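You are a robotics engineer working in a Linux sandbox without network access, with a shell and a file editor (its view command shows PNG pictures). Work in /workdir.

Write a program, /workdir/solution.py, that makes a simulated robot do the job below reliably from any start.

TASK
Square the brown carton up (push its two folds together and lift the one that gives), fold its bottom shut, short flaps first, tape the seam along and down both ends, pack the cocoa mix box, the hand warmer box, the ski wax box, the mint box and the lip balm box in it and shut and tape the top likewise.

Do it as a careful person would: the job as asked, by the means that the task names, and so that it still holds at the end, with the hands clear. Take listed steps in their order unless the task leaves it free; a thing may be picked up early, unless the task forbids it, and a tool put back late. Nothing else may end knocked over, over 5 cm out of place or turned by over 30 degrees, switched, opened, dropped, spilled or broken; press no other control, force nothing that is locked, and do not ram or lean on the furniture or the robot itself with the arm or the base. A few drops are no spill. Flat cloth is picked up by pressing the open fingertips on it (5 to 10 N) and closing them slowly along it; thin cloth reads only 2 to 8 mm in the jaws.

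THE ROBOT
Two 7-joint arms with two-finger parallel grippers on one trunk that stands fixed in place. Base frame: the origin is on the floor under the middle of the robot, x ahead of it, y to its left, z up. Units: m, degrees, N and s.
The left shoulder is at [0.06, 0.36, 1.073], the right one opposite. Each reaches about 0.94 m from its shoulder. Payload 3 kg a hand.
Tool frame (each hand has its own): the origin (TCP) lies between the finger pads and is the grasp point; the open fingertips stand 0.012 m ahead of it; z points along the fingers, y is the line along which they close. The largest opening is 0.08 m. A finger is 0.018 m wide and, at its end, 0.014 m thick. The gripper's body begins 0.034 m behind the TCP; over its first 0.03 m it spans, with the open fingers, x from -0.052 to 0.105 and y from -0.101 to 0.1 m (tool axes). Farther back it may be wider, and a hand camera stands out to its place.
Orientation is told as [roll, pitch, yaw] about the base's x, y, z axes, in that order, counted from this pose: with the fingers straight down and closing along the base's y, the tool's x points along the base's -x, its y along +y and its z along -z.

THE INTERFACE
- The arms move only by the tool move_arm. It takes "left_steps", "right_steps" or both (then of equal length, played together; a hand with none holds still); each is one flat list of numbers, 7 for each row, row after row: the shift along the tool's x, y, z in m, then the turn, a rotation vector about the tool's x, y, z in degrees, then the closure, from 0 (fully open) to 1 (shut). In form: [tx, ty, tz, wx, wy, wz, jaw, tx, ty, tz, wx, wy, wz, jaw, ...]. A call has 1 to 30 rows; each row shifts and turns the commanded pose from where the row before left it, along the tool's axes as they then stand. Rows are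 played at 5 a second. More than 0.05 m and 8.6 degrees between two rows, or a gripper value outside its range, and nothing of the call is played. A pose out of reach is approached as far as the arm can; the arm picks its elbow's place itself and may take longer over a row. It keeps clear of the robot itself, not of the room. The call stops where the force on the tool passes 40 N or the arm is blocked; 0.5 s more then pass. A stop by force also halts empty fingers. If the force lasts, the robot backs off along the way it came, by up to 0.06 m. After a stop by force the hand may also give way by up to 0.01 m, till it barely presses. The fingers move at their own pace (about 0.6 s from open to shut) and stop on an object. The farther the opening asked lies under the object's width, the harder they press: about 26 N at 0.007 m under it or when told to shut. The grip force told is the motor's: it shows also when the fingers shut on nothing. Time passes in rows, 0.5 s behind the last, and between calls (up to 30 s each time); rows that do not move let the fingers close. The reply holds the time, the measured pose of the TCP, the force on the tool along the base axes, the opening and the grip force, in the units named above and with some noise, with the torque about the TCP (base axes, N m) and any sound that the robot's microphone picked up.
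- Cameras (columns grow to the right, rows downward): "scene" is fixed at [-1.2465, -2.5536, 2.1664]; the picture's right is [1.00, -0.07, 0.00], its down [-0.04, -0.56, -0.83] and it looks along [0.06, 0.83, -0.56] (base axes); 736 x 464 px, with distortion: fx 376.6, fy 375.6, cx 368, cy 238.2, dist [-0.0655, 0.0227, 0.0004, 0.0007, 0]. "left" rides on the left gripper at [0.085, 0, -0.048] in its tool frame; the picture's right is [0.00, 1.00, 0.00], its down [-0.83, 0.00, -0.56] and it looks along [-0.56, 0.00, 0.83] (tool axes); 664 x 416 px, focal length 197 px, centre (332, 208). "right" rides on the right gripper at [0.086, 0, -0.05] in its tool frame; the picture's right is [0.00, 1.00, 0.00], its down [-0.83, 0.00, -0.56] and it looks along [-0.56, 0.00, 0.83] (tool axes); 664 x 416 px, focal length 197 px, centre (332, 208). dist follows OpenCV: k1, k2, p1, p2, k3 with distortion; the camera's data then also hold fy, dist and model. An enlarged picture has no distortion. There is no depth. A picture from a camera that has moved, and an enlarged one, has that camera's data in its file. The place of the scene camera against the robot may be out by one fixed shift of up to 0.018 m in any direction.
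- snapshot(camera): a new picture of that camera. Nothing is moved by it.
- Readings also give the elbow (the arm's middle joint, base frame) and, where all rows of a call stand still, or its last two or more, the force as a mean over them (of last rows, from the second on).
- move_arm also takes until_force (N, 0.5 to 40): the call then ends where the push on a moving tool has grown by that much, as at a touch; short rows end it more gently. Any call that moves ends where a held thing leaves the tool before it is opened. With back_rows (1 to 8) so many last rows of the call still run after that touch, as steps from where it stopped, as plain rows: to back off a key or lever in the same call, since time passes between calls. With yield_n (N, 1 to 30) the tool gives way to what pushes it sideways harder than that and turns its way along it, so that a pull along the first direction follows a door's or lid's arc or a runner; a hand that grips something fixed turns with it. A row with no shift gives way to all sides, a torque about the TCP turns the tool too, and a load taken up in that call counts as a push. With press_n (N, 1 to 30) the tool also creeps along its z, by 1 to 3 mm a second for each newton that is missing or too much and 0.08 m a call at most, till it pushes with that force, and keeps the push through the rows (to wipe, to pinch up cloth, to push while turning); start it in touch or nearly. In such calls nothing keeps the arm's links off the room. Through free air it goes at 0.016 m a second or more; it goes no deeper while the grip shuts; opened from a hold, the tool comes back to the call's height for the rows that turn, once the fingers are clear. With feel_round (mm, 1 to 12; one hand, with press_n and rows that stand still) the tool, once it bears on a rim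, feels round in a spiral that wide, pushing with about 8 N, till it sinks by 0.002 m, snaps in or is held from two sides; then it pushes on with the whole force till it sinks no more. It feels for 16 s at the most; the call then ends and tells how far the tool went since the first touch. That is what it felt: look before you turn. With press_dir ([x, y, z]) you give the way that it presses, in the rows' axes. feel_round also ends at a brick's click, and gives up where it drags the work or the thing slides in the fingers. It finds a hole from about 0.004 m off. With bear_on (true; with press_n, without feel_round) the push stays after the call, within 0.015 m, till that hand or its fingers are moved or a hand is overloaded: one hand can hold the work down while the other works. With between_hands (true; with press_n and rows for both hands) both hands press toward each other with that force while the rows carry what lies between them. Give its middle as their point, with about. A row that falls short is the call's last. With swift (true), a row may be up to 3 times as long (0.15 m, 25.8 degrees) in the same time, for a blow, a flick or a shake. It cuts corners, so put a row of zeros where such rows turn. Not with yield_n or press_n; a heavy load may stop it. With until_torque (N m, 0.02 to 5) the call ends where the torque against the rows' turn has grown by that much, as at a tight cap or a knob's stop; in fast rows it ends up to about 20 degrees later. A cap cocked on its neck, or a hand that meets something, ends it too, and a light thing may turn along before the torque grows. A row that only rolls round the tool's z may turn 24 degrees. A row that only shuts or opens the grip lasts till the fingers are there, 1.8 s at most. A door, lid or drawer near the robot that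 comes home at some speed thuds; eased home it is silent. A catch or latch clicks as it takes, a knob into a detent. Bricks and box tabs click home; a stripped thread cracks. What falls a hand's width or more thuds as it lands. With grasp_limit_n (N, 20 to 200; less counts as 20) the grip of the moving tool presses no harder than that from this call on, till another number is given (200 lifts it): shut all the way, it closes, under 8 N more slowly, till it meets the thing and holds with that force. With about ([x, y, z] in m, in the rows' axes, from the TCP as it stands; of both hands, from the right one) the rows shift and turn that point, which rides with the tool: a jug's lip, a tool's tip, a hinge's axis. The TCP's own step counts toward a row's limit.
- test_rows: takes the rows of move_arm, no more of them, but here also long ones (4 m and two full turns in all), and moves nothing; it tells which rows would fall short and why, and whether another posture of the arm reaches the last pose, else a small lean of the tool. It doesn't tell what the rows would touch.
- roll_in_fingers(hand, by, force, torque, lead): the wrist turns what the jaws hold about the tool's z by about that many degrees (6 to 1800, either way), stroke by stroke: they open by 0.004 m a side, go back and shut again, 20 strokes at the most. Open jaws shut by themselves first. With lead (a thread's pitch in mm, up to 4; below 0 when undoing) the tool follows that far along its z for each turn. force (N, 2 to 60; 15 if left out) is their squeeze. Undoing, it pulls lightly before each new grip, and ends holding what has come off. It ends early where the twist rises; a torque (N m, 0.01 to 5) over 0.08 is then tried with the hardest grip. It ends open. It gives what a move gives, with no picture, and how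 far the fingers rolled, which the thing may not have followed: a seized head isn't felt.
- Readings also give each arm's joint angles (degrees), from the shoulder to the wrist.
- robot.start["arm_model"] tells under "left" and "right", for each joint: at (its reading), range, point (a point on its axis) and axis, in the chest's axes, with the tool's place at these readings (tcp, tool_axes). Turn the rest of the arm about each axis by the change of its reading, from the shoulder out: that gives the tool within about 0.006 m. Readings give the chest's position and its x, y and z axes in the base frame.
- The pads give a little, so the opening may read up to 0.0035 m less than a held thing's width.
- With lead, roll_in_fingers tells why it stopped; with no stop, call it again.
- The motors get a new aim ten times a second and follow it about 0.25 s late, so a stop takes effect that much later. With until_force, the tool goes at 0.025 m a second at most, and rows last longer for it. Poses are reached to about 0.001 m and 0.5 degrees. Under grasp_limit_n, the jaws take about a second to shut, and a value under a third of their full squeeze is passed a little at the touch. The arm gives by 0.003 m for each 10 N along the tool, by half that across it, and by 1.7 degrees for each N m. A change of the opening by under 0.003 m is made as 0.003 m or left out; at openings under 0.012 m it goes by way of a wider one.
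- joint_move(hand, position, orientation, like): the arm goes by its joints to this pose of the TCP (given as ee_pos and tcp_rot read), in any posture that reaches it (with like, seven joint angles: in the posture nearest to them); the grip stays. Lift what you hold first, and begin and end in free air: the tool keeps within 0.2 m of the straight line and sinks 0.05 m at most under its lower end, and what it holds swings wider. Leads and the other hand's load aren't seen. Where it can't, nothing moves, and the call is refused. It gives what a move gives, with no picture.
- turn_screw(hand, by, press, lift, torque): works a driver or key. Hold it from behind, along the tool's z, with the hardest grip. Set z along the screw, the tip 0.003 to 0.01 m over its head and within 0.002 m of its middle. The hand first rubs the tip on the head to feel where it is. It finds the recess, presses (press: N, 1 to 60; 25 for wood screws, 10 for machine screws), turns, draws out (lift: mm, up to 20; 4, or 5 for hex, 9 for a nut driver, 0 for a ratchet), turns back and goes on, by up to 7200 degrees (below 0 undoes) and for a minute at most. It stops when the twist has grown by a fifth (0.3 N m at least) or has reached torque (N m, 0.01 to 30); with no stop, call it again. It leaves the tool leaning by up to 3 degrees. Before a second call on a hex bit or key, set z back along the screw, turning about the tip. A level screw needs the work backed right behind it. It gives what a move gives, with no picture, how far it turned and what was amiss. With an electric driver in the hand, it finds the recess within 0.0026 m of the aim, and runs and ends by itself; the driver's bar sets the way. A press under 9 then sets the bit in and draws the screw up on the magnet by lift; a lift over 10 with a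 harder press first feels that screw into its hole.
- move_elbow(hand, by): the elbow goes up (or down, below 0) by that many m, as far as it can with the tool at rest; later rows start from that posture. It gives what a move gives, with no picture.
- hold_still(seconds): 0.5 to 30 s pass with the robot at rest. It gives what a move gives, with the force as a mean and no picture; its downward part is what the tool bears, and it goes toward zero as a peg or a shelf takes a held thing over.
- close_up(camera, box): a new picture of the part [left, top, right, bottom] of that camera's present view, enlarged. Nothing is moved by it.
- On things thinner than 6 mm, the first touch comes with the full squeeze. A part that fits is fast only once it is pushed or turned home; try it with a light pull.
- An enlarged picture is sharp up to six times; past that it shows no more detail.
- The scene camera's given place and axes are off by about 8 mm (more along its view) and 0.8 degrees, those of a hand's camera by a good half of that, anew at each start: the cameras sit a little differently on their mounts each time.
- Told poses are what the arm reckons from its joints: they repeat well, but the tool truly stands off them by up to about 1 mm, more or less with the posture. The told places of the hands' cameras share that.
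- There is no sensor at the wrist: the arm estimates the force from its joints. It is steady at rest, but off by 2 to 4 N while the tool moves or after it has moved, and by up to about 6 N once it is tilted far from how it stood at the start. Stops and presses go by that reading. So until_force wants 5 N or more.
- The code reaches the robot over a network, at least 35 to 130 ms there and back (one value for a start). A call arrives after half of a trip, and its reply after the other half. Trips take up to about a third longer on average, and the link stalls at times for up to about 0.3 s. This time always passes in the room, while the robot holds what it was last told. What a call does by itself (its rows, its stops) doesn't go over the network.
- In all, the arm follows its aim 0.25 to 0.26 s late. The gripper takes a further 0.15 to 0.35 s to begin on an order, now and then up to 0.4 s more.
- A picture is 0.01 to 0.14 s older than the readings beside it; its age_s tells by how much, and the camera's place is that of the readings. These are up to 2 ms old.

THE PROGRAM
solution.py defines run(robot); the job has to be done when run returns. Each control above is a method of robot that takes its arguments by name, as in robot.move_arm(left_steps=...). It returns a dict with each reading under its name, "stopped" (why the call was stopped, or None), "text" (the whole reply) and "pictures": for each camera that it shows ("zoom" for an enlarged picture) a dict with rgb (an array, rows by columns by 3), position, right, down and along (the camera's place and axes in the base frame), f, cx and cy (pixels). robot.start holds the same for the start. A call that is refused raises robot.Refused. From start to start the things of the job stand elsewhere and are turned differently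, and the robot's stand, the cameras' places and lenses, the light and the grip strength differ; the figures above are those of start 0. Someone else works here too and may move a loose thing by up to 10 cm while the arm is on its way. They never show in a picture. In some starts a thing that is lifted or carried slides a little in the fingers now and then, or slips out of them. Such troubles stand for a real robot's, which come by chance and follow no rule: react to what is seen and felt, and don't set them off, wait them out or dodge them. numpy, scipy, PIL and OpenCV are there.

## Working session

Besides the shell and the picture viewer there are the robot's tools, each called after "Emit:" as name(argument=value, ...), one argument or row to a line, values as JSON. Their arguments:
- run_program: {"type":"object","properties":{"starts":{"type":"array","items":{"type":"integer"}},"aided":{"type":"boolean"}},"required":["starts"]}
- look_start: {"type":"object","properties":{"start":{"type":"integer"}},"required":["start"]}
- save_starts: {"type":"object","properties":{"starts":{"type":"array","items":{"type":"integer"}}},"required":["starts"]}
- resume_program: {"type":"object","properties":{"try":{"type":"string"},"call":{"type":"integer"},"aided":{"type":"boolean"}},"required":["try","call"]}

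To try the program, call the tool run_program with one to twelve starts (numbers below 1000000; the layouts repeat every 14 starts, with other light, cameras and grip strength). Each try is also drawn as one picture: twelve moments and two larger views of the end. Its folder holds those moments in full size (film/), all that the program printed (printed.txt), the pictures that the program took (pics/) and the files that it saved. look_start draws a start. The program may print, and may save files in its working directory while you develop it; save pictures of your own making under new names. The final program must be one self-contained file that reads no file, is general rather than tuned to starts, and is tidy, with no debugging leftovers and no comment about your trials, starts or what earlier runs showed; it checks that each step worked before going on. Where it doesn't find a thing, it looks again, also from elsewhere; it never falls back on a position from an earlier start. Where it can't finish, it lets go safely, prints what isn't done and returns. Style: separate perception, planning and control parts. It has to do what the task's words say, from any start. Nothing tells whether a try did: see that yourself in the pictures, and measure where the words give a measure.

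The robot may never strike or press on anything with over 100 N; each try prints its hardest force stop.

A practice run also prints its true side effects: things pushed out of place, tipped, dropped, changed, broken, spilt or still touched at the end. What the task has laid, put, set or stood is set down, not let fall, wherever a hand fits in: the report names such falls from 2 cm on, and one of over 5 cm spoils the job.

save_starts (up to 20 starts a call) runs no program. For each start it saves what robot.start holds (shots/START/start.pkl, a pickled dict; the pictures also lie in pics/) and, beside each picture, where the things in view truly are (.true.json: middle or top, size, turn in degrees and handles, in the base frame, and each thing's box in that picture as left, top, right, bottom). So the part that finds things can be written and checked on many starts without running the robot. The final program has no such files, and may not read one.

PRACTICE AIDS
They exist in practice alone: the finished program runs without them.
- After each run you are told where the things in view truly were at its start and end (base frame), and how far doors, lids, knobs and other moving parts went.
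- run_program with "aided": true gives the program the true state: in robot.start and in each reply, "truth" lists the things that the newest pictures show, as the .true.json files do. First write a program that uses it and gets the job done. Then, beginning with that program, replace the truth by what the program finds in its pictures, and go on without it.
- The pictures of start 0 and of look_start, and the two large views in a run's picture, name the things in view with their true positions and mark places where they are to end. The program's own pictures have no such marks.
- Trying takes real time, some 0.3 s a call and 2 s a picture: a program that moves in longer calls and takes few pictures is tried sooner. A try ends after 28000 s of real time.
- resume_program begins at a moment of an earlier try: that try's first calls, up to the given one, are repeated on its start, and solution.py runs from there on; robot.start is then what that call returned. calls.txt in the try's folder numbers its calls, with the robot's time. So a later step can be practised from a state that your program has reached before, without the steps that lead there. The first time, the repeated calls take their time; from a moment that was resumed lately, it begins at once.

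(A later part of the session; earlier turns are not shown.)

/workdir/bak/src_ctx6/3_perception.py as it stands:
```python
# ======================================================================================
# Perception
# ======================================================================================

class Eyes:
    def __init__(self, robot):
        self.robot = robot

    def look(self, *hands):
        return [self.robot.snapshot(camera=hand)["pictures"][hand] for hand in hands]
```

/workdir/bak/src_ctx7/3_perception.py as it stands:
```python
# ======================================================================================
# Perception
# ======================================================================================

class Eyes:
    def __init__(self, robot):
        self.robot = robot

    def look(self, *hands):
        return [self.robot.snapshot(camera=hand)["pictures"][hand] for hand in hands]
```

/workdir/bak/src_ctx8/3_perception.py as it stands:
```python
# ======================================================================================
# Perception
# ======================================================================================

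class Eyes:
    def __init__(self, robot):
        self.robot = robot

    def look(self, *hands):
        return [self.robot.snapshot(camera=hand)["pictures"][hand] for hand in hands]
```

```bash
cd /workdir; cat src/3_perception.py
```

```text
# ======================================================================================
# Perception: the shapes are fitted to their outlines in the hand cameras' pictures
# ======================================================================================

COLOURS = {  # the middle and half the width of the range of hues, and the least saturation
    "blue": (222, 25, 0.32), "orange": (18, 9, 0.5), "yellow": (48, 12, 0.42),
    "green": (138, 40, 0.3), "red": (0, 11, 0.35), "tape": (28, 9, 0.6), "brown": (32, 14, 0.3)}

COARSE = 4  # pixels to a cell of the map of what stands before the camera
FAR_TO_FINE = (0.03, 0.02, 0.012, 0.008, 0.005, 0.005)  # how far edges are looked for, by round
STEPS = np.linspace(-1, 1, 25)  # across an edge


def ramp(value, middle, width):
    return np.clip(0.5 + (value - middle) / width, 0, 1)


class View:
    """A picture from a hand's camera, whose told pose is corrected by that of its mount."""

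    def __init__(self, hand, picture, reading, mount):
        self.hand, self.mount = hand, mount
        self.told = Pose(picture["position"],
                         np.column_stack([picture[axis] for axis in ("right", "down", "along")]))
        self.focus, self.centre = picture["f"], np.array([picture["cx"], picture["cy"]]) - 0.5
        rgb = cv2.GaussianBlur(np.float32(picture["rgb"]) / 255, (0, 0), 0.7)
        _, saturation, value = cv2.split(cv2.cvtColor(rgb, cv2.COLOR_RGB2HSV))
        greys = rgb[(saturation < 0.28) & (0.2 < value) & (value < 0.9)]
        if len(greys) > 5000:
            rgb /= np.median(greys / greys.mean(axis=1, keepdims=True), axis=0)
        self.tones, self.hsv = np.sqrt(rgb), cv2.split(cv2.cvtColor(rgb, cv2.COLOR_RGB2HSV))
        self.likenesses = {}
        self.screen = self.depths([b for h in SIDE for b in hand_blocks(hand_pose(reading, h))])

    @property
    def camera(self):
        return self.told @ self.mount

    def depths(self, blocks):
        """A coarse map of how far off the camera sees blocks."""
        rows, columns = (np.arange(COARSE / 2, size, COARSE) for size in self.tones.shape[:2])
        cells = (np.stack(np.meshgrid(columns, rows), axis=-1) - self.centre) / self.focus
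        rays = np.insert(cells, 2, 1, axis=-1).reshape(-1, 3) @ self.camera.R.T
        depths = first_hit(self.camera.p, rays, blocks).reshape(len(rows), -1)
        return cv2.erode(np.float32(np.minimum(depths, 9)), np.ones((3, 3)))

    def behind(self, blocks):
        """This view, knowing that these blocks hide what lies behind them."""
        view = copy(self)
        view.screen = np.minimum(self.screen, self.depths(blocks)) if blocks else self.screen
        return view

    def likeness(self, colour):
        """For each pixel, from -1 if it has not a colour to 1 if it has; 0 in the dark."""
        if colour not in self.likenesses:
            (hue, saturation, value), (middle, half, least) = self.hsv, COLOURS[colour]
            has = ramp(-np.abs(nearest(hue, middle) - middle), -half, 6) * ramp(saturation, least * np.minimum(1, 1.7 - value), 0.14)
            self.likenesses[colour] = np.float32((2 * has - 1) * ramp(value, 0.08, 0.08))
        return self.likenesses[colour]

    def project(self, points):
        """For a table of points: their pixels, and whether they are in plain sight."""
        local = np.float32(self.camera.inverse() @ points)
        depth = np.maximum(local[..., 2], 0.001)
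        pixels = np.float32(local[..., :2] * (self.focus / depth)[..., None] + self.centre)
        screen = cv2.remap(self.screen, (pixels - 1.5) / COARSE, None, cv2.INTER_NEAREST)
        return pixels, (0.02 < depth) & (depth < screen)

    def shows(self, colour, points):
        """The likeness to a colour at a table of points; 0 where they are out of sight."""
        pixels, in_sight = self.project(points)
        return cv2.remap(self.likeness(colour), pixels, None, cv2.INTER_LINEAR) * in_sight


class Eyes:
    def __init__(self, robot, arms):
        self.robot, self.arms = robot, arms
        self.mounts = {hand: Pose() for hand in SIDE}

    def look(self, *hands):
        return [View(hand, self.robot.snapshot(camera=hand)["pictures"][hand],
                     self.arms.reading, self.mounts[hand]) for hand in hands]


# ---- Matching edges ----

@lru_cache(maxsize=None)
def edge_samples(sizes):
    """Points along the edges of blocks: the block's number, and in its frame the point, the
    edge's direction and the normals of both its faces."""
    numbers, samples, spacing = [], [], 0.004 if len(sizes) == 1 else 0.007
    for (number, size), axis, u, v in product(enumerate(sizes), range(3), (1, -1), (1, -1)):
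        along, one, other = np.roll(np.eye(3), -axis, axis=0) * ((1,), (u,), (v,))
        count = int(size[axis] / spacing)
        for share in (np.arange(count) + 0.5) / max(count, 1) - 0.5:
            numbers.append(number)
            samples.append([(share * along + (one + other) / 2) * size, along, one, other])
    return np.array(numbers), np.array(samples)


def in_room(blocks, numbers, samples):
    """Samples of blocks' edges, brought into the base frame."""
    turned = np.einsum("nij,nkj->nki", np.array([b.pose.R for b in blocks])[numbers], samples)
    turned[:, 0] += np.array([block.pose.p for block in blocks])[numbers]
    return turned.transpose(1, 0, 2)


class Outline:
    """The edges of things that a view should show, and where it shows them within a reach.

    Across each edge, the thing ends where its colour does and the tones change most. Each
    match is a plane through the camera, in which its point of the edge should lie.
    """

    def __init__(self, view, parts, reach):
        colours, blocks = zip(*parts)
        eye = view.camera.p
        numbers, samples = edge_samples(tuple(tuple(block.size) for block in blocks))
        points, along, one, other = in_room(blocks, numbers, samples)
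        rays = points - eye
        distance = np.linalg.norm(rays, axis=1)
        outward = np.cross(along, rays)
        outward *= (np.sign((outward * (one + other)).sum(axis=1))
                    / np.linalg.norm(outward, axis=1))[:, None]
        keep = np.flatnonzero((rays * one).sum(axis=1) * (rays * other).sum(axis=1) < 0)
        beyond = (first_hit(eye, (rays + 0.002 * outward)[keep], blocks) - 1) * distance[keep]
        self.whole = max((beyond > 0.015).sum(), 1)
        seen = (beyond > (0.015 if reach < 0.015 else 9)) & view.project(points[None, keep])[1][0]
        keep, is_free = keep[seen], np.isinf(beyond[seen])
        self.view, self.numbers, self.samples = view, numbers[keep], samples[keep, :1]
        self.is_free = is_free
        self.grain = 0.0006 + distance[keep] / view.focus  # how well an edge can be placed
        self.planes = np.zeros((0, 3))
        self.trust = self.inside = self.confirmed = np.zeros(0)
        if len(keep):
            across = outward[keep] * np.maximum(reach, 3 * self.grain)[:, None]
            lines = points[keep, None] + STEPS[:, None] * across[:, None]
            ends = self.find_ends(lines, np.array(colours)[self.numbers], is_free)
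            planes = np.cross(along[keep], ends - eye) @ view.camera.R
            self.planes = planes / np.linalg.norm(planes, axis=1, keepdims=True)

    def find_ends(self, lines, colours, is_free):
        pixels, in_sight = self.view.project(lines)
        tones = cv2.remap(self.view.tones, pixels, None, cv2.INTER_LINEAR)
        change = tones[:, 4:] - tones[:, :-4]  # within a thing only shade counts, not print or tape
        change_of_value = tones[:, 4:].max(axis=2) - tones[:, :-4].max(axis=2)
        contrast = np.where(is_free[:, None], np.linalg.norm(change, axis=2), 1.3 * np.abs(change_of_value))
        contrast *= in_sight[:, 4:] * in_sight[:, :-4]
        contrast = np.pad(contrast / (contrast + 0.08), ((0, 0), (2, 2)))
        likeness = np.zeros(in_sight.shape)
        for colour in set(colours):
            likeness[colours == colour] = self.view.shows(colour, lines[colours == colour])
        self.inside = likeness[:, :10].max(axis=1)
        self.confirmed = (((likeness[:, 17:21].mean(axis=1) < 0.3) | ~is_free)
                          & (contrast[:, 9:16].max(axis=1)
                             > np.maximum(0.3 + 0.15 * is_free, contrast[:, 18:].max(axis=1) - 0.1)))
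        outer = tones[:, -1:]  # print that reaches the edge stands out from a grey ground
        is_grey = np.ptp(tones, axis=2) < 0.08
        printed = ramp(np.abs(tones - outer).mean(axis=2), 0.1, 0.06) * is_grey * is_grey[:, -1:]
        likeness = np.maximum(likeness, 1.5 * printed * in_sight * in_sight[:, -1:] - 1)
        run = np.cumsum(np.maximum(likeness, 0.5 * likeness) * is_free[:, None], axis=1)
        run -= np.minimum.accumulate(np.minimum(run, 0), axis=1)
        rows, best = np.arange(len(run)), np.argmax(run / 8 + contrast - 0.3 * STEPS ** 2, axis=1)
        self.trust = (0.2 + contrast[rows, best]) * np.where(self.inside > -0.1, 1, 0.1)
        return lines[rows, best]

    def gaps(self, blocks, mount=Pose()):
        """How far the edges' points lie off their matches, in units of their grain."""
        points = (self.view.camera @ mount).inverse() @ in_room(blocks, self.numbers, self.samples)[0]
        return (points * self.planes).sum(axis=1) / self.grain


def solve(views, build, spread, reaches):
    """The changes, each of about its spread, for which what build makes of them fits the
    views best. Build gives the parts of things, and a change of each camera's mount."""
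    def gaps(x):
        parts, mounts = build(x * spread)
        blocks = [block for _, block in parts]
        return np.concatenate([outline.gaps(blocks, outline.view.mount.inverse() @ mounts[outline.view.hand]
                                            if mounts else Pose()) for outline in outlines])

    x, free = np.zeros(len(spread)), np.eye(len(spread))[np.nonzero(spread)]
    for reach in reaches:
        parts, mounts = build(x * spread)
        for view in views if mounts else ():
            view.mount = mounts[view.hand]
        outlines = [Outline(view, parts, reach) for view in views]
        now, step = gaps(x), np.zeros(len(free))
        slopes = np.column_stack([(gaps(x + 0.01 * change) - now) / 0.01 for change in free])
        trust = np.concatenate([outline.trust for outline in outlines])
        scale = reach / 0.006
        for shrink in (4, 2, 1, 0.7):
            weights = trust / (1 + ((now + slopes @ step) / (scale * shrink)) ** 2) / (4 * scale ** 2)
            step = -np.linalg.solve(slopes.T * weights @ slopes + np.eye(len(free)),
                                    slopes.T * weights @ now + free @ x)
        x = x + step @ free
    return x * spread


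def agreement(views, thing):
    """From 0 to 1, how well the views bear a thing out: enough of its outline is in sight,
    it lies on edges, and most of it has its colour."""
    outlines = [Outline(view, thing.parts(), 0.006) for view in views]
    count, confirmed, coloured = np.sum([(len(outline.numbers), outline.confirmed.sum(),
                                          (outline.inside > -0.1).sum()) for outline in outlines], axis=0)
    in_sight = max(len(outline.numbers) / outline.whole for outline in outlines)
    return confirmed / (count + 2) * min(coloured / (0.72 * count + 1), 1) * min(in_sight / 0.4, 1)


def close_agreement(views, thing):
    """The share of a thing's outline that lies right on an edge of its colour. Seen from
    near by and against the room, edges alone prove little."""
    outlines = [Outline(view, thing.parts(), 0.002) for view in views]
    borne_out = np.concatenate([outline.confirmed * (outline.inside > 0.3) for outline in outlines])
    return borne_out.sum() / (len(borne_out) + 1)


def changed(thing, change, frame=None):
    """A thing shifted and turned, along the axes of a frame or else about its own place. For
    the carton, further numbers change its skew and its upper flaps."""
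    frame = frame or Pose(thing.pose.p)
    thing = replace(thing, pose=frame @ Pose(change[:3], turn(change[3:6])) @ frame.inverse() @ thing.pose)
    if len(change) > 6:
        thing = replace(thing, skew=thing.skew + change[6], flaps=thing.flaps + np.pad(change[7:], (0, 4)))
    return thing


def fitted(views, thing, spread, reaches=FAR_TO_FINE, frame=None):
    change = solve(views, lambda x: (changed(thing, x, frame).parts(), None), np.array(spread), reaches)
    return changed(thing, change, frame)


def best_of(views, candidates, good=0.88, least=0.66, rating=agreement):
    """The first candidate that agrees well with the views, else the best one, or None. The
    likelier ones come first, so a later one has to be clearly better."""
    best, to_beat = None, least
    for thing in candidates:
        score = rating(views, thing)
        if score > to_beat:
            best, to_beat = thing, score + 0.04
        if to_beat > good + 0.04:
            break
    return best


def likely_places(views, thing, yaws, count=3):
    """A thing, moved to those places on the table and turned by those yaws at which it covers
    most of its colours. The places lie apart from each other."""
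    grid = np.stack(np.meshgrid(np.arange(0.5, 1.02, 0.012), np.arange(-0.7, 0.55, 0.012), 0), axis=-1)
    places = grid.reshape(-1, 3)
    base = np.mean([block.pose.p for block in thing.blocks()], axis=0) * (1, 1, 0)
    scores = np.zeros((len(yaws), len(places)))
    for colour in {colour for colour, _ in thing.parts()}:
        inner = np.vstack([block.pose @ (CUBE * block.size * share) for share in (0.4, 0.9)
                           for own, block in thing.parts() if own == colour])
        inner = inner[np.random.default_rng(0).permutation(len(inner))[:32]] - base
        for (row, yaw), view in product(enumerate(yaws), views):
            likeness = view.shows(colour, places[:, None] + inner @ turn(yaw * Z).T)
            scores[row] += np.maximum(likeness, 0.3 * likeness).mean(axis=1)
    for _ in range(count):
        row, column = np.unravel_index(scores.argmax(), scores.shape)
        if scores[row, column] > 0.1:
            yield changed(thing, np.r_[places[column] - base, yaws[row] * Z], Pose(base))
        scores[:, np.linalg.norm(places - places[column], axis=1) < 0.04] = 0


# ---- Finding things: each finder gives None if the views do not show the thing ----

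ON_TABLE = (0.03, 0.03, 0, 0, 0, 15)  # spreads: shifts along and turns about x, y, z
ANYHOW = (0.02, 0.02, 0.012, 8, 8, 15)


def find_flat_carton(views, table):
    """The carton as it lies at first. That also tells about how high the table is."""
    guesses = (Carton(level(z=table + rise), "flat", FLAT_SKEW) for rise in (0, -0.04, 0.04))
    return best_of(views, (fitted(views, guess, (0.03, 0.03, 0.03, 0, 0, 15), (0.05, *FAR_TO_FINE))
                           for at_height in guesses
                           for guess in likely_places(views, at_height, range(-45, 46, 9), 1)),
                   0.4, 0.25)


def calibrated(views, scene, table=None):
    """The scene and the cameras' mounts that fit all views, with the table's height if felt."""
    things = [thing for thing in (scene.carton, scene.gun, *scene.loose.values()) if thing]

    def split(changes):
        rise, changes = changes[0] + (table or scene.table) - scene.table, changes[1:].reshape(-1, 6)
        return ([changed(thing, change + np.r_[rise * Z, 0, 0, 0])
                 for thing, change in zip(things, changes[2:])],
                {hand: Pose(change[:3], turn(change[3:])) for hand, change in zip(SIDE, changes)})

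    def build(changes):
        found, mounts = split(changes)
        return [part for thing in found for part in thing.parts()], mounts

    spread = np.r_[0 if table else 0.02, (0.004, 0.004, 0.008, 0.5, 0.5, 0.5) * 2, ON_TABLE * len(things)]
    found, mounts = split(solve(views, build, spread, (*FAR_TO_FINE, 0.005)))
    found = {thing.name: thing for thing in found}
    carton = found.pop(Carton.name)
    return Scene(carton.pose.p[2], carton, found.pop(Gun.name, None), found), mounts


def find_gun(views, scene):
    views = [view.behind(scene.blocks(without=[Gun.name])) for view in views]

    def guesses():
        if scene.gun:
            yield Gun(level(*scene.gun.pose.p[:2], scene.table + GUN_AXIS_HEIGHT, scene.gun.pose.yaw))
        yield from likely_places(views, Gun(level(z=scene.table + GUN_AXIS_HEIGHT)), range(0, 360, 12))

    return best_of(views, (fitted(views, guess, ON_TABLE) for guess in guesses()), 0.7)


def resting(box, height):
    """A box let down or raised to a height, and laid level on its lowest face."""
    stance = max(QUARTER_TURNS, key=lambda frame: frame[2] @ box.pose.R[2])
    lie = level(*box.pose.p[:2], height + np.abs(stance[2]) @ box.size / 2,
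                bearing(box.pose.R @ stance[0]))
    return Box(box.name, lie @ Pose(R=stance))


def find_box(views, name, scene):
    """Where it was; else anywhere on the table, on any face; else on something or aslant."""
    others = scene.blocks(without=[name, Gun.name])
    gun = [Block(block.pose, block.size + 0.015) for block in scene.gun.blocks()]  # red, too
    views = [view.behind(others + gun) for view in views]

    def underside(box):
        return box.blocks()[0].corners()[:, 2].min()

    def is_borne(box):
        rise = underside(box) - scene.table
        return -0.008 < rise and (rise < 0.008 or clearance(box.blocks()[0].surface(), others) < 0.01)

    old = scene.loose.get(name)
    if old:
        height = underside(old) if underside(old) > scene.table + 0.005 else scene.table
        box = fitted(views, resting(old, height), ON_TABLE)
        if agreement(views, box) > 0.8:
            return box

    def candidates():
        if old:
            yield from (box, fitted(views, old, ANYHOW))
        for stance in (np.eye(3), turn(90 * X), turn(90 * Y)):
            lying = resting(Box(name, Pose(R=stance)), scene.table)
            for place, yaw in product(likely_places(views, lying, range(0, 180, 30)), (0, 45, -45)):
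                yield fitted(views, changed(place, np.r_[0, 0, 0, yaw * Z]), ON_TABLE)
        for rise in (0.01, 0.04, 0.08):
            raised = resting(Box(name, Pose()), scene.table + rise)
            for place in likely_places(views, raised, range(0, 180, 15), 2):
                yield fitted(views, place, np.multiply(ANYHOW, 2), (0.03, *FAR_TO_FINE))

    return best_of(views, filter(is_borne, candidates()))


def find_held(views, guess, hand):
    """A held thing can slide and turn between the flats of the jaws, and a box be askew."""
    is_box = isinstance(guess, Box)
    spread = (0.01, 0.003, 0.004, 4, 6, 6) if is_box else (0.01, 0.001, 0.006, 1, 10, 1)
    turns = [0 * Y, *[15 * Z, -15 * Z] * is_box, 12 * Y, -12 * Y, 25 * Y, -25 * Y]
    guesses = (changed(guess, np.r_[0, 0, 0, turned], hand) for turned in turns)
    fits = (fitted(views, turned, spread, FAR_TO_FINE[first:], hand)
            for turned in guesses for first in (3, 1))
    return best_of(views, fits, 0.52, 0.25, close_agreement)


def find_carton(views, scene, bends=()):
    """Near where it should be, else anywhere. The flaps that were bent may stand anyhow."""
    views = [view.behind(scene.blocks(without=[Carton.name])) for view in views]

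    def support(carton, number):
        outlines = [Outline(view, carton.parts(), 0.006) for view in views]
        return sum(np.where(o.confirmed * (o.inside > 0.5), 1, -1.5) @ (o.numbers == 4 + number) for o in outlines)

    def settled(carton):
        stands = carton.stance == "standing"
        spread = (*ON_TABLE, 6, *[8 * stands] * 4)
        carton = fitted(views, carton, (*ON_TABLE, 2 if stands else 15, 0, 0, 0, 0),
                        (0.045, 0.035, 0.03, 0.025, 0.02, 0.016))
        carton = fitted(views, carton, spread, FAR_TO_FINE[2:])
        for number in bends if stands else ():
            carton = max((carton, *(carton.bent([number], angle) for angle in range(-96, 100, 3))),
                         key=lambda bent: support(bent, number))
        return fitted(views, carton, spread, FAR_TO_FINE[3:])

    expected = settled(scene.carton)
    if is_same_place(expected, scene.carton, 0.015) and agreement(views, expected) > 0.68:
        return expected

    def candidates():
        yield from (expected, *map(settled, scene.instead))
        guesses = [guess for shape in (scene.carton, *scene.instead)
                   for guess in likely_places(views, shape, range(-30, 31, 6), 1)]
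        for shift, yaw, guess in product((0 * X, X, -X, Y, -Y), (0, 10, -10), guesses):
            yield settled(changed(guess, np.r_[0.025 * shift, yaw * Z]))

    return best_of(views, islice(candidates(), 24), 0.76, 0.66)


def is_there(views, scene):
    """Whether views from near by show the carton where it is believed to be."""
    views = [view.behind(scene.blocks(without=[Carton.name])) for view in views]
    seen = fitted(views, scene.carton, ON_TABLE)
    return agreement(views, seen) > 0.35 and is_same_place(seen, scene.carton)


def is_same_place(thing, other, distance=0.008):
    return np.less(thing.pose.apart(other.pose), (distance, 4)).all()


def is_taped(view, carton):
    """Whether most of the seam, as it would lie when shut, is redder than the card beside it."""
    grid = [[(along, across, LONG_HINGE) for across in (-0.055, -0.005, 0.005, 0.055)]
            for along in np.linspace(-0.1, 0.1, 21)]
    pixels, in_sight = view.project(carton.middle @ grid)
    tones = cv2.remap(view.tones, pixels, None, cv2.INTER_LINEAR)[in_sight.all(axis=1)]
    redness = tones[..., 0] / (tones.mean(axis=-1) + 0.01)
    is_redder = redness[:, 1:3].min(axis=1) > redness[:, ::3].mean(axis=1) + 0.005
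    return is_redder.sum() > len(grid) / 2
```

```bash
cd /workdir; cat src/4_planning.py
```

```text
# ======================================================================================
# Planning: paths are lists of hand poses, by hand
# ======================================================================================

SHOULDER = np.array([0.06, 0.36, 1.073])
USUAL_TABLE = 0.75  # a table's height, until it has been measured
WORK_PLACE = (0.66, -0.06)  # where both arms can work on the carton
WORK_YAW = -15.0
WORK_AREA = ((0.555, 0.92), (-0.5, 0.42))  # x and y within which boxes may be laid
SPREAD = -68.0  # about where the long flaps stay once they have been spread

SEAM_END = INNER_LENGTH / 2 + CARD
TAPE_DOWN = 0.052  # how far the tape runs down the end walls
FAR_SLOPE, NEAR_SLOPE = 106.0, 3.0  # of the gun on these walls
GUN_GRIP = Pose((-0.171, HANDLE.pose.p[1], -0.006), tool(pitch=14))  # in the gun's frame
GUN_READY = (0.1, 0.09, 90.0, -0.25)  # the key at which the gun comes and goes

# Two stacks of boxes, askew so that the fingers find room: middle and yaw in the carton.
FAR_STACK, NEAR_STACK = (0.043, -0.008, 27.0), (-0.046, 0.013, 207.0)
STACKS = dict(zip(GOODS, (FAR_STACK, FAR_STACK, NEAR_STACK, NEAR_STACK, NEAR_STACK)))
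FLOOR, RIM = 2 * CARD - 0.001, LONG_HINGE + SHORT_HINGE - 0.002  # inside, over the table
PICK_PLAY, RELEASE_PLAY = 0.022, 0.008  # of the jaws round a box
GRASP_DEPTH = 0.004  # of the TCP under a box's top


def placed(frame, paths):
    return {hand: [frame @ pose for pose in path] for hand, path in paths.items()}


def part(paths, start, stop=None):
    return {hand: path[start:stop] for hand, path in paths.items()}


def work_pose(table):
    return level(*WORK_PLACE, table, WORK_YAW)


# ---- Reach and ways through free air ----

def wrist_twist(hand, orientation):
    """The twist of an orientation, within the turn that this hand's last joint has."""
    return nearest(swing_and_twist(orientation)[1], -45 * SIDE[hand])


def in_reach(hand, pose):
    fingers = pose.R[:, 2]
    arm = pose.p - 0.207 * fingers - SHOULDER * (1, SIDE[hand], 1)
    along = arm @ fingers
    stretch = np.hypot(along, np.linalg.norm(arm - along * fingers) - 0.088)
    last_joint = SIDE[hand] * (wrist_twist(hand, pose.R) - bearing(arm))
    outward = fingers @ unit(arm * (1, 1, 0))  # the wrist cannot bend far up close to the robot
    return outward < stretch < 0.712 and -203 < last_joint < 112


def transit(scene, starts, twists, goals, load=None):
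    """Up, across and down again, as low as is safe. A load is given in the tool frame."""
    ends = {hand: (swing_and_twist(starts[hand].R)[0], swing_and_twist(goal.R)[0],
                   twists[hand], wrist_twist(hand, goal.R)) for hand, goal in goals.items()}
    count = 1 + int(max(max(starts[hand].apart(goals[hand])[0] / 0.035,
                            np.hypot(np.linalg.norm(s1 - s0), t1 - t0) / 7)
                        for hand, (s0, s1, t0, t1) in ends.items()))
    blocks = scene.blocks(without=[load.name] if load else [])
    carried = [block.surface(0.02) for block in load.blocks()] if load else []
    paths = {}
    for hand, (s0, s1, t0, t1) in ends.items():
        start, goal = starts[hand], goals[hand]
        gap = start.gap if goal.gap is None else goal.gap
        way = [Pose(start.p + k * (goal.p - start.p),
                    turn(s0 + k * (s1 - s0)) @ tool(t0 + k * (t1 - t0)), gap)
               for k in np.linspace(0, 1, count + 1)]
        clouds = [np.vstack([hand_points(pose), *(pose @ c for c in carried)]) for pose in way]
        for floor in scene.table + np.arange(0.075, 0.3, 0.025):
            lifts = [max(floor - cloud[:, 2].min(), 0) * Z for cloud in clouds]
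            if clearance(np.vstack([c + up for c, up in zip(clouds, lifts)]), blocks) > 0.025:
                break
        way = [pose + up for pose, up in zip(way, lifts)]
        paths[hand] = [way[0].with_gap(None), *way[1:], goal]
    return paths


def parked(hand, table):
    return Pose((0.56, WORK_PLACE[1] + 0.34 * SIDE[hand], table + 0.34), tool(), FULL_GAP)


def carton_viewpoints(carton):
    """Both hands above the carton, one to each side of it."""
    frame = level(*carton.pose.p, WORK_YAW / 2)
    return {hand: frame @ Pose((-0.07, 0.17 * side, 0.35), tool(0, -4, -12 * side), FULL_GAP)
            for hand, side in SIDE.items()}


def lookouts(scene):
    """One after another, poses of both hands from which to look over the table."""
    if scene.carton:
        yield carton_viewpoints(scene.carton)
    for x, y, yaw in ((0.58, 0.36, 0), (0.72, 0.3, 50), (0.76, 0.2, 100)):
        yield {hand: Pose((x, WORK_PLACE[1] + side * y, scene.table + 0.33),
                          tool(-side * yaw), FULL_GAP) for hand, side in SIDE.items()}


# ---- Squaring the carton up and turning it over ----

def at_folds(carton, opening, lift, left_tilt, right_tilt, play, shift=0.0):
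    """Both hands' fingers at the two folds of the carton, with some play. It is opened by an
    angle, and its lower long wall is lifted about the crease that stays on the table."""
    crease = np.array([0, INNER_WIDTH / 2 * sin(carton.skew) - 0.109 + shift, 0.003])
    left = crease + 0.222 * (Y * cos(lift) + Z * sin(lift))
    right = crease + 0.151 * (Z * sin(opening - lift) - Y * cos(opening - lift))
    across = unit(left - right)
    left = Pose(left + play * across, turn(-left_tilt * X)) @ Pose((0, 0.012, 0.012), tool(-90))
    right = (Pose(right + (0.003 - play) * across, turn(right_tilt * X))
             @ Pose((0, -0.004, 0.0095), tool(-90)))
    return {"left": carton.pose @ left.with_gap(0.04), "right": carton.pose @ right.with_gap(0.04)}


def squaring(carton):
    """The stages: down beside the folds and push them together; lift the one that gives and
    fold past square; ease back to square; leave. Also gives the result."""
    def follow(keys):
        keys = np.array(keys)
        steps = [at_folds(carton, *(a + (b - a) * k / 4))
                 for a, b in zip(keys, keys[1:]) for k in range(1, 5)]
        return {hand: [step[hand] for step in steps] for hand in SIDE}

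    now, across = 90 - carton.skew, carton.pose.R @ Y
    beside, pushed = (at_folds(carton, now, 0, 0, 20, play) for play in (0.011, -0.003))
    keys = [(15, 0, 0, 20, -0.005), (30, 0, 0, 20, -0.005), (50, 0, 0, 15, -0.004),
            (70, 14, 15, 20, 0), (90, 25, 28, 22, 0), (120, 40, 35, 25, 0), (133, 48, 42, 32, 0)]
    together = {hand: [beside[hand] + 0.08 * Z, beside[hand], pushed[hand]] for hand in SIDE}
    over = follow([(now, 0, 0, 20, -0.003), *(key for key in keys if key[0] > now + 8)])
    back = follow([(133, 48, 42, 32, 0, 0), (133, 48, 42, 32, 0, 0.06), (120, 52, 32, 36, 0, 0.06),
                   (105, 58, 14, 42, 0, 0.06), (92, 66, 0, 48, 0, 0.06), (84, 74, 0, 54, 0, 0.06)])
    left, right = back["left"][-1], back["right"][-1]
    back["left"] += [left] * 8
    back["right"] += [right + -0.002 * k * across for k in range(1, 9)]
    leave = {"left": [left + 0.04 * across, left + 0.08 * across],
             "right": [right + (0.02 * Z - 0.04 * across), right + (0.12 * Z - 0.07 * across)]}
    squared = Carton(carton.pose + across * (INNER_WIDTH / 2 * sin(carton.skew) - 0.092), "lying", -15)
    return (together, over, back, leave), squared


def wall_grip(frame, spot, roll, slant, reach):
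    """Both hands' fingertips on the long walls, each at reach from the carton's middle."""
    up = turn(roll * Y) @ Z
    poses = {}
    for hand, side in SIDE.items():
        fingers = -side * Y * cos(slant) - up * sin(slant)
        back = up * cos(slant) - side * Y * sin(slant)
        axes = np.column_stack([back, np.cross(fingers, back), fingers])
        out = reach + TIP * cos(slant) + FINGER_HALF * sin(slant)
        poses[hand] = frame @ Pose(np.add(spot, side * out * Y), axes, 0.06)
    return poses


def carrying(carton, result, tip, lift, spot, roll, slants):
    """Grip the carton by its long walls, lift it, tip it away from the robot by an angle and
    set it down as the result. Gives the stages with their step lengths, and that result."""
    touch = INNER_WIDTH / 2 + CARD
    squeeze = touch - 0.0095
    start, end = carton.middle, result.middle
    raised, over = start + lift * Z, end + (start.p[2] + lift - end.p[2]) * Z
    leaning = 0.1 * abs(sin(carton.skew))  # walls that lean are set straight by the grip
    end = end @ Pose(0.001 * Z, turn(tip * Y))

    def grips(frames, reach, shares):
        poses = [wall_grip(frame, spot, roll, np.interp(share, (0, 1), slants), reach)
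                 for frame, share in zip(frames, shares)]
        return {hand: [pose[hand] for pose in poses] for hand in SIDE}

    shares = np.linspace(0, 1, 11)
    swing = [raised.toward(over, k) @ Pose(R=turn(tip * k * Y)) for k in shares]
    stages = [(grips([start + 0.03 * Z], touch + leaning + 0.045, [0]), 0.02),
              (grips([start], touch + leaning + 0.012, [0]), 0.012),
              (grips([start], touch, [0]), 0.004),
              (grips([start], squeeze, [0]), 0.002),
              (grips(swing, squeeze, shares), 0.015),
              (grips([end], squeeze, [1]), 0.008),
              (grips([end], touch + 0.02, [1]), 0.004),
              (grips([end + 0.05 * Z], touch + 0.07, [1]), 0.02)]
    return stages, result


def turning_over(carton):
    """A quarter turn away from the robot, ending at the work place."""
    flaps, place = carton.flaps, work_pose(carton.pose.p[2])
    lift = place.p[2] + 0.19 - carton.middle.p[2]
    if carton.stance == "standing":
        lying = Carton(place @ Pose(0.015 * X), "lying", 0, flaps)
        return carrying(carton, lying, 90, lift, (-0.035, 0, 0.012), -45, (8, 8))
    spot, slants = ((-0.033, 0, 0.04), (8, 15)) if flaps.max() > 45 else ((0, 0, 0.055), (5, 8))
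    standing = Carton(place, "standing", 0, np.roll(flaps, 4))
    return carrying(carton, standing, 90, lift, spot, -85, slants)


def centring(carton):
    """A standing carton that has strayed is brought back to the work place."""
    centred = replace(carton, pose=work_pose(carton.pose.p[2]))
    return carrying(carton, centred, 0, 0.008, (0, 0, 0.03), 5, (15, 15))


# ---- Folding the flaps of the upper end ----

def long_hinge(side):
    return np.array([0, side * (INNER_WIDTH + CARD) / 2, LONG_HINGE]), -side * Y


def short_hinge(side):
    return np.array([side * (INNER_LENGTH + CARD) / 2, 0, SHORT_HINGE]), -side * X


def on_flap(hinge, angle, radius, orientation, gap, face=1, finger=0):
    """The pose in which the fingers (or just one, by its side) bear on a flap at a radius
    from its hinge: on its outer face, or with face -1 on its inner one."""
    point, inward = hinge
    along = Z * cos(angle) + inward * sin(angle)
    normal = face * (Z * sin(angle) - inward * cos(angle))
    points = finger_points(gap)
    if finger:
        points = points[points[:, 1] * finger > 0]
    tip = points[points[:, 2] > TIP - 1e-4].mean(axis=0)
    points = (points - tip) @ orientation.T
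    sunk = (points[radius + points @ along < FLAP] @ normal).min()
    return Pose(point + radius * along + (CARD / 2 - sunk) * normal - orientation @ tip,
                orientation, gap)


def spreading(carton):
    """Each hand straddles a long flap and bends it outward, to make room for the hands."""
    keys = [(0, 30, 0.055), (-15, 30, 0.055), (-30, 30, 0.055), (-45, 25, 0.052), (-60, 20, 0.05),
            (-75, 10, 0.045), (-90, 0, 0.04), (-105, 0, 0.04), (-120, 0, 0.04), (-130, 0, 0.04)]
    paths = {}
    for (hand, side), now in zip(SIDE.items(), carton.flaps[LONG_FLAPS]):
        def at(angle, lean, radius):
            return on_flap(long_hinge(side), angle, radius, tool(roll=-side * lean), FULL_GAP,
                           face=-1, finger=-side)
        way = [at(*key) for key in keys]
        entry = way[0] + -side * (0.008 + FLAP * sin(max(now, 0))) * Y
        paths[hand] = [entry + (0, 0.02 * side, 0.08), entry + 0.05 * Z, entry, *way,
                       way[-1] + 0.12 * Z]
    return placed(carton.middle, paths)


def folding_short(carton):
    """The left hand, leaning back under the right arm, folds the near short flap, and the
    right hand the far one."""
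    keys = [(0, 0.055), (15, 0.055), (30, 0.055), (45, 0.052), (60, 0.048), (75, 0.04),
            (90, 0.036), (108, 0.036)]
    paths = {}
    for hand, end, pitch, now in (("left", -1, 41, carton.flaps[NEAR]),
                                  ("right", 1, 0, carton.flaps[FAR])):
        way = [on_flap(short_hinge(end), angle, radius, tool(pitch=pitch), 0.02)
               for angle, radius in keys]
        entry = way[0] + end * (0.012 - FLAP * sin(min(now, 0))) * X
        paths[hand] = [entry + 0.07 * Z, entry, *way, way[-1] + 0.1 * Z]
    return placed(carton.middle, paths)


def holding_short(carton):
    """The right hand's open fingers hold both short flaps down: over, down, and away."""
    down = Pose((0, -0.02, SHORT_HINGE + CARD / 2 + TIP - 0.004),
                turn(8 * X) @ tool(90), FULL_GAP)
    way = [down + 0.075 * Z, down, down + (0, -0.01, 0.085), down + (0, -0.15, 0.1)]
    return placed(carton.middle, {"right": way})


def folding_long(carton, hand):
    """Shut fingers come under a spread long flap, fold it and press it down; then away."""
    side = SIDE[hand]
    keys = np.array([(-90, 48, 0.064), (-60, 55, 0.06), (-15, 55, 0.06), (45, 55, 0.049),
                     (75, 60, 0.044), (100, 60, 0.042)])
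    first = np.clip(carton.flaps[LEFT if side > 0 else RIGHT] - 8, -88, -15)
    way = [on_flap(long_hinge(side), angle, np.interp(angle, keys[:, 0], keys[:, 2]),
                   tool(roll=-side * np.interp(angle, keys[:, 0], keys[:, 1])), 0.0)
           for angle in np.linspace(first, 100, 14)]
    entry = way[0] + 0.035 * side * Y
    path = [entry + (0, 0.02 * side, 0.07), entry, *way, way[-1] + (0, 0.04 * side, 0.06)]
    return placed(carton.middle, {hand: path})


def holding_seam(carton):
    """The left hand's two fingers shut both long flaps at the seam's near end."""
    top = np.array([-0.075, 0, LONG_HINGE + CARD / 2 + TIP * cos(40) + FINGER_HALF * sin(40)])
    keys = ((0.1, 0.08), (0.045, 0.08), (0.03, 0.07), (0.015, 0.06), (0.005, 0.055),
            (-0.008, 0.055))
    way = [Pose(top + height * Z, tool(pitch=40), gap) for height, gap in keys]
    return placed(carton.middle, {"left": way})


def holding_beside_seam(carton):
    """From there the left hand goes over to holding the carton beside the seam, with its
    fingers far apart so that it cannot turn; then away."""
    start = carton.middle.inverse() @ holding_seam(carton)["left"][-1]
    down = Pose((0, 0.052, start.p[2]), tool(-90, 40), FULL_GAP)
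    way = [start + (-0.01, 0, 0.05), start + (0, 0.12, 0.06), down + (-0.04, 0.07, 0.05),
           down + 0.025 * Z, down, down + (0, 0.03, 0.08)]
    return placed(carton.middle, {"left": way})


# ---- Taping ----

def taking_gun(gun):
    """Down over the handle, forward until a finger butts against the roll, and on down until
    the hand rests on the handle. Both contacts keep the gun from turning in the jaws."""
    keys = ((-0.009, 0.08, 0.048), (-0.009, 0.005, 0.048), (-0.009, 0.005, 0.028),
            (0.004, 0.005, 0.028), (0.004, -0.008, 0.028))
    return {"right": [gun.pose @ (GUN_GRIP + (x, 0, z)).with_gap(gap) for x, z, gap in keys]}


def gun_at(carton, along, height, slope, aside=0.0):
    """The gun's pose for a key: its roller's place along the seam and over it, its slope.

    The roller lays tape while the gun stands at 10 to 125 degrees to a face; at about 135
    the blade cuts.
    """
    return carton.middle @ Pose((along, aside, LONG_HINGE + CARD / 2 + height),
                                turn(slope * Y) @ turn(90 * X))


def to_far_wall():
    return [(SEAM_END + 0.03, 0.04, 95), (SEAM_END + 0.026, -TAPE_DOWN, FAR_SLOPE),
            (SEAM_END + ROLLER_RADIUS + 0.008, -TAPE_DOWN, FAR_SLOPE)]


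def over_far_edge():
    """From the top of the far wall round its edge, to just over the seam."""
    arc = [(SEAM_END - 0.002 + 0.014 * cos(angle), 0.014 * sin(angle) - 0.002, FAR_SLOPE - angle / 5)
           for angle in (10, 40, 70)]
    return [*arc, (SEAM_END - 0.008, ROLLER_RADIUS + 0.006, 85)]


def along_seam(height):
    """At the height at which the roller presses: the far half, and the near half with the
    way round the edge to just before the near wall."""
    arc = [(0.002 - SEAM_END - 0.014 * sin(angle), (height + 0.002) * cos(angle) - 0.002,
            48 - angle / 4) for angle in (0, 25, 50, 75)]
    return ([(SEAM_END - 0.04, height, 75), (SEAM_END - 0.09, height, 75)],
            [(0.06 - SEAM_END, height, 65), (0.01 - SEAM_END, height, 52), *arc,
             (-SEAM_END - ROLLER_RADIUS - 0.006, -0.008, NEAR_SLOPE)])


def cutting(along):
    """From the tape's end on the near wall: the cut, and away."""
    return ([(along, -TAPE_DOWN, 53), (-SEAM_END - 0.045, -TAPE_DOWN, 53)],
            [(-SEAM_END - 0.045, 0.07, 53), (0, 0.07, 75), GUN_READY])


# ---- Packing: all in the frame of the carton ----

def slots(packed, name):
    """The places where a box would lie firm and under the rim, the usual one first. Each is
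    the pose of the middle of its underside, with x pointing to the nearer end wall."""
    size = np.array(GOODS[name][1])
    usual_x, usual_y, usual_yaw = STACKS[name]
    others = np.vstack([box.blocks()[0].surface(0.005) for box in packed.values()] or [[0, 0, -1]])
    steps = product(np.arange(-0.12, 0.121, 0.006), np.arange(-0.048, 0.05, 0.006),
                    (0, -27, -54, 27, 63))
    for dx, dy, dyaw in sorted(steps, key=lambda step: np.hypot(*step[:2]) + abs(step[2]) / 2000):
        x = usual_x + dx
        floor = level(x, usual_y + dy, FLOOR, nearest(usual_yaw + dyaw, 180 * (x < 0), 180))
        if (np.abs(floor @ (CUBE * size))[:, :2] > (INNER_LENGTH / 2, INNER_WIDTH / 2)).any():
            continue
        points = floor.inverse() @ others
        under = points[(np.abs(points[:, :2]) < size[:2] / 2 + 0.001).all(axis=1)]
        height = under[:, 2].max(initial=0)
        support = under[under[:, 2] > height - 0.005, :2]
        firm = height == 0 or min(*support.max(axis=0), *-support.min(axis=0)) > 0.008
        if firm and FLOOR + height + size[2] < RIM:
            yield floor + height * Z


def setting_down(packed, slot, held):
    """The best pose in which to let go of a box that is held at a pose in the tool frame,
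    and how far it would then still be above its slot.

    The hand is wider than the carton and stops at its rim. A box that has to go deeper is
    therefore tilted, so that one end touches down, and settles about that edge.
    """
    length, width, height = held.size
    panels = Carton(Pose(), "standing").bent([4, 5, 6, 7], 90).blocks()
    walls = panels[:4] + [panels[4 + number] for number in SHORT_FLAPS]
    others = [box.blocks()[0] for box in packed.values()]
    beside = [block for block in others if block.corners()[:, 2].max() > slot.p[2] + 0.006]
    skin = held.blocks()[0].surface(0.012)
    options = [(np.inf, None, np.inf)]
    for pitch in (10, 5, 15, 0, 20):
        box = Pose(R=tool(pitch=pitch)) @ held.pose
        end = -1 if box.R[2, 0] > 0 else 1
        edge = box @ (end * length / 2, 0, -height / 2)
        pose = slot @ Pose(end * length / 2 * X - edge, tool(pitch=pitch), width + RELEASE_PLAY)
        if clearance(pose @ skin, walls + beside) < 0.001:
            continue
        cloud = hand_points(pose)
        for short in np.arange(-0.002, 0.02, 0.002):
            way = np.vstack([cloud + (short + up) * Z for up in (0, 0.025, 0.05)])
            if clearance(way, walls + others) > 0.004:
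                tilt = np.degrees(np.arcsin(abs(box.R[2, 0])))
                options.append((short + tilt * 4e-5, pose + short * Z, short))
                break
    return min(options, key=lambda option: option[0])[1:]


def slot_and_grips(packed, name):
    """A slot for a box, and the hand's poses on it from which it can be set down there."""
    length, width, height = GOODS[name][1]
    choices = [(0, -lean) for lean in (0, -10, 10, -20)]
    choices += [(length / 2 - 0.016, -lean) for lean in (0, 10, 18, 25, 31, 37)]
    for slot in islice(slots(packed, name), 200):
        ranked = []
        for offset, pitch in choices:
            grip = Pose((offset, 0, height / 2 - GRASP_DEPTH), tool(pitch=pitch), width + PICK_PLAY)
            short = setting_down(packed, slot, Box(name, grip.inverse()))[1]
            if short < 0.012:
                ranked.append((short + 5e-5 * abs(pitch) + 0.02 * offset, grip))
        if ranked:
            return slot, [grip for _, grip in sorted(ranked, key=lambda entry: entry[0])]
    raise Trouble(f"there is no place for the {name} in the carton")


@lru_cache(maxsize=None)
def usual_grips():
    """By name, the grips that the boxes need if all of them go where they usually do."""
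    packed, grips = {}, {}
    for name, (_, size) in GOODS.items():
        slot, grips[name] = slot_and_grips(packed, name)
        packed[name] = Box(name, slot + size[2] / 2 * Z)
    return grips


def is_inside(box):
    low, high = np.sort(box.blocks()[0].corners(), axis=0)[[0, -1]]
    return (np.maximum(-low, high) < (SEAM_END + 0.004, INNER_WIDTH / 2 + 0.008, RIM + 0.004)).all()


# ---- Grasping a box ----

def is_free(scene, box, hand, pose, blocks, margin):
    """Whether a hand can come straight down to a pose at a box, and stays over the work."""
    if (not all(in_reach(hand, pose + up * Z) for up in (0, 0.12))
            or any(np.less(pose.apart(other), (0.13, 20)).all() for other in scene.missed)):
        return False
    cloud = hand_points(pose)
    farthest = max(WORK_AREA[0][1], box.blocks()[0].corners()[:, 0].max() + 0.015)
    return (cloud[:, 2].min() > scene.table + 0.002
            and (cloud[:, 0] - 0.4 * (cloud[:, 2] - scene.table)).max() < farthest
            and all(clearance(cloud + up * Z, blocks) > margin for up in (0, 0.03, 0.06, 0.1)))


def hand_for(point):
    return "left" if point[1] > WORK_PLACE[1] else "right"


def grasp_to_pack(scene, box, grips, margin=0.004):
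    """The best free one of these grips: the hand's pose, and the box in its tool frame."""
    if not box.lies_flat():
        return None
    blocks = scene.blocks(without=[box.name])
    for grip, half_turn in product(grips, (0, 180)):
        pose = box.upright() @ level(yaw=half_turn) @ grip
        if is_free(scene, box, hand_for(box.pose.p), pose, blocks, margin):
            return pose, Box(box.name, grip.inverse())
    return None


# ---- Moving a box to where it is out of the way and can be grasped ----

def any_grasps(scene, box):
    """The free grasps of a box that lies on any face, the plainest first: the hand's pose,
    and the box in its tool frame once the jaws have turned it into line."""
    blocks, options = scene.blocks(without=[box.name]), []
    for frame in QUARTER_TURNS:
        length, width, height = np.abs(box.size @ frame)
        if (box.pose.R @ frame)[2, 2] < 0.7 or width > FULL_GAP - PICK_PLAY:
            continue
        for end, pitch, askew in product((0, 1, -1), range(-45, 46, 15), (0, 13, -13, 25, -25)):
            spot = (end * max(length / 2 - 0.016, 0), 0, height / 2 - GRASP_DEPTH)
            gap = min((width + 2 * FINGER_HALF * abs(sin(askew))) / cos(askew) + PICK_PLAY, FULL_GAP)
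            grasp, grip = (Pose(R=frame) @ Pose(spot, tool(yaw, pitch), gap) for yaw in (askew, 0))
            options.append((20 * abs(end) + abs(pitch) + 3 * abs(askew), box.pose @ grasp, grip))
    for _, grasp, grip in sorted(options, key=lambda option: option[0]):
        if (is_free(scene, box, hand_for(box.pose.p), grasp, blocks, 0.005)
                and clearance(grasp @ palm_points(), box.blocks()) > 0.005):
            yield grasp, Box(box.name, grip.inverse())


def laying_down(scene, hand, held, old, is_good):
    """The hand's pose that lays its box at a good place near its old one, on the same face.
    For a box that does not lie flat, a place is good where it can be pushed over."""
    stance = max(QUARTER_TURNS, key=lambda frame: frame[2] @ old.R[2])
    gap = np.abs(held.pose.R[1]) @ held.size + PICK_PLAY
    blocks = scene.blocks(without=[held.name])
    skin = Block(Pose(), held.size).surface(0.012)
    (near, far), (right, left) = WORK_AREA
    places = [level(x, y, scene.table + np.abs(stance[2]) @ held.size / 2, yaw) @ Pose(R=stance)
              for x in np.arange(near + 0.035, far - 0.08, 0.025)
              for y in np.arange(right, left, 0.025) if hand_for((x, y)) == hand
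              for yaw in range(0, 360, 30)]
    grip = held.pose.inverse().with_gap(min(gap, FULL_GAP))
    rise = max(scene.table + 0.003 - hand_points(places[0] @ grip)[:, 2].min(), 0)
    for place in sorted(places, key=lambda pose: np.linalg.norm(pose.p - old.p)):
        box, points, release = Box(held.name, place), place @ skin, place @ grip + rise * Z
        if (points[:, 0].min() > near and in_reach(hand, release)
                and clearance(points, blocks) > 0.02
                and is_free(scene, box, hand, release, blocks, 0.008)
                and (is_good(box) if box.lies_flat() else toppling(scene, box))):
            return release
    return None


def grasp_to_move(scene, box, is_good):
    """A grasp from which a box can be laid down at a good place, or None."""
    hand = hand_for(box.pose.p)
    return next(((grasp, held) for grasp, held in islice(any_grasps(scene, box), 6)
                 if laying_down(scene, hand, held, grasp @ held.pose, is_good)), None)


def toppling(scene, box):
    """For a box on its side or end: the fingertips' way that pushes it over, or None."""
    if abs(box.pose.R[2, 2]) > sin(8):
        return None
    hand, blocks = hand_for(box.pose.p), scene.blocks(without=[box.name])
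    thickness, height = box.size[2], np.abs(box.pose.R[2]) @ box.size
    for pitch, side, half_turn in product((0, 20, -20), (1, -1), (0, 180)):
        heading = bearing(side * box.pose.R[:, 2])
        edge = level(*box.pose.p[:2], scene.table, heading) @ Pose(thickness / 2 * X)
        fallen = Box(box.name, edge @ Pose(R=turn(90 * Y)) @ edge.inverse() @ box.pose)
        fingers = Pose(R=tool(half_turn, pitch), gap=0.02)
        lead = max((fingers @ (x, 0, TIP) for x in (FINGER_HALF, -FINGER_HALF)), key=X.dot)
        touches = [turn(angle * Y) @ (-thickness, 0, height - 0.009) for angle in range(0, 51, 10)]
        way = [edge @ (fingers + (touch - lead)) for touch in [touches[0] - 0.02 * X, *touches]]
        skin = fallen.blocks()[0].surface()
        if (clearance(skin, blocks) > 0.012 and skin[:, 0].min() > WORK_AREA[0][0]
                and skin[:, 0].max() < WORK_AREA[0][1]
                and all(is_free(scene, box, hand, pose, blocks, 0.006) for pose in way[::3])):
            return way
    return None


def fingers_on(scene, box, shift, blocks):
    """A hand's pose with its fingertips on a box, from which it can go on by a shift."""
    length, width, height = box.size
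    for pitch, yaw in product((0, 30, 40), (90, 270, 60, 120, 240, 300, 0, 180, 30, 150, 210, 330)):
        span = min(length / max(abs(sin(yaw)), 1e-3), width / max(abs(cos(yaw)), 1e-3))
        grip = Pose((height / 2 + TIP * cos(pitch) + FINGER_HALF * sin(pitch)) * Z,
                    tool(yaw, pitch), max(span - 0.048, 0.012))
        grip += np.multiply(grip.p - grip @ (FINGER_HALF * (pitch > 0), 0, TIP), (1, 1, 0))
        pose = box.upright() @ grip
        if all(is_free(scene, box, hand_for(box.pose.p), pose + share * shift, blocks, 0.008)
               for share in (0, 0.5, 1)):
            return pose
    return None


def dragging(scene, box):
    """For a box that cannot be grasped: the hand's pose on its top, and the shortest shift
    that takes it well out to where it can be; or None."""
    blocks = scene.blocks(without=[box.name])
    skin = box.blocks()[0].surface(0.012)
    room = min(clearance(skin, blocks) - 0.001, 0.006)
    for distance, heading in product((0.03, 0.045, 0.06, 0.09, 0.12, 0.15), range(0, 360, 10)):
        shift = distance * turn(heading * Z) @ X
        way = np.vstack([skin + share * shift for share in np.linspace(0, 1, 8)])
        if (box.lies_flat() and way[:, 0].min() > WORK_AREA[0][0] and clearance(way, blocks) > room
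                and all(any(any_grasps(scene, Box(box.name, box.pose + share * shift)))
                        for share in (0.8, 1))):
            pose = fingers_on(scene, box, shift, blocks)
            if pose:
                return pose, shift
    return None


def packing_scene(scene, name):
    """The table as it will be when a box's turn to be packed has come."""
    carton = Carton(work_pose(scene.table), "standing").bent([4, 5, 6, 7], 90)
    later = list(GOODS)[list(GOODS).index(name):]
    return replace(scene, carton=carton.bent(LONG_FLAPS, SPREAD), packed={},
                   loose={other: box for other, box in scene.loose.items() if other in later})


def needed_room(scene):
    """Points just over the table that the hands and the carton will pass through."""
    clouds = [Block(work_pose(scene.table), (0.3, 0.2, 0.02)).surface(0.015)]
    if scene.carton.stance == "flat":
        for paths in squaring(scene.carton)[0]:
            clouds += [hand_points(pose) for path in paths.values() for pose in path]
    points = np.vstack(clouds)
    return points[points[:, 2] < scene.table + 0.06]
```

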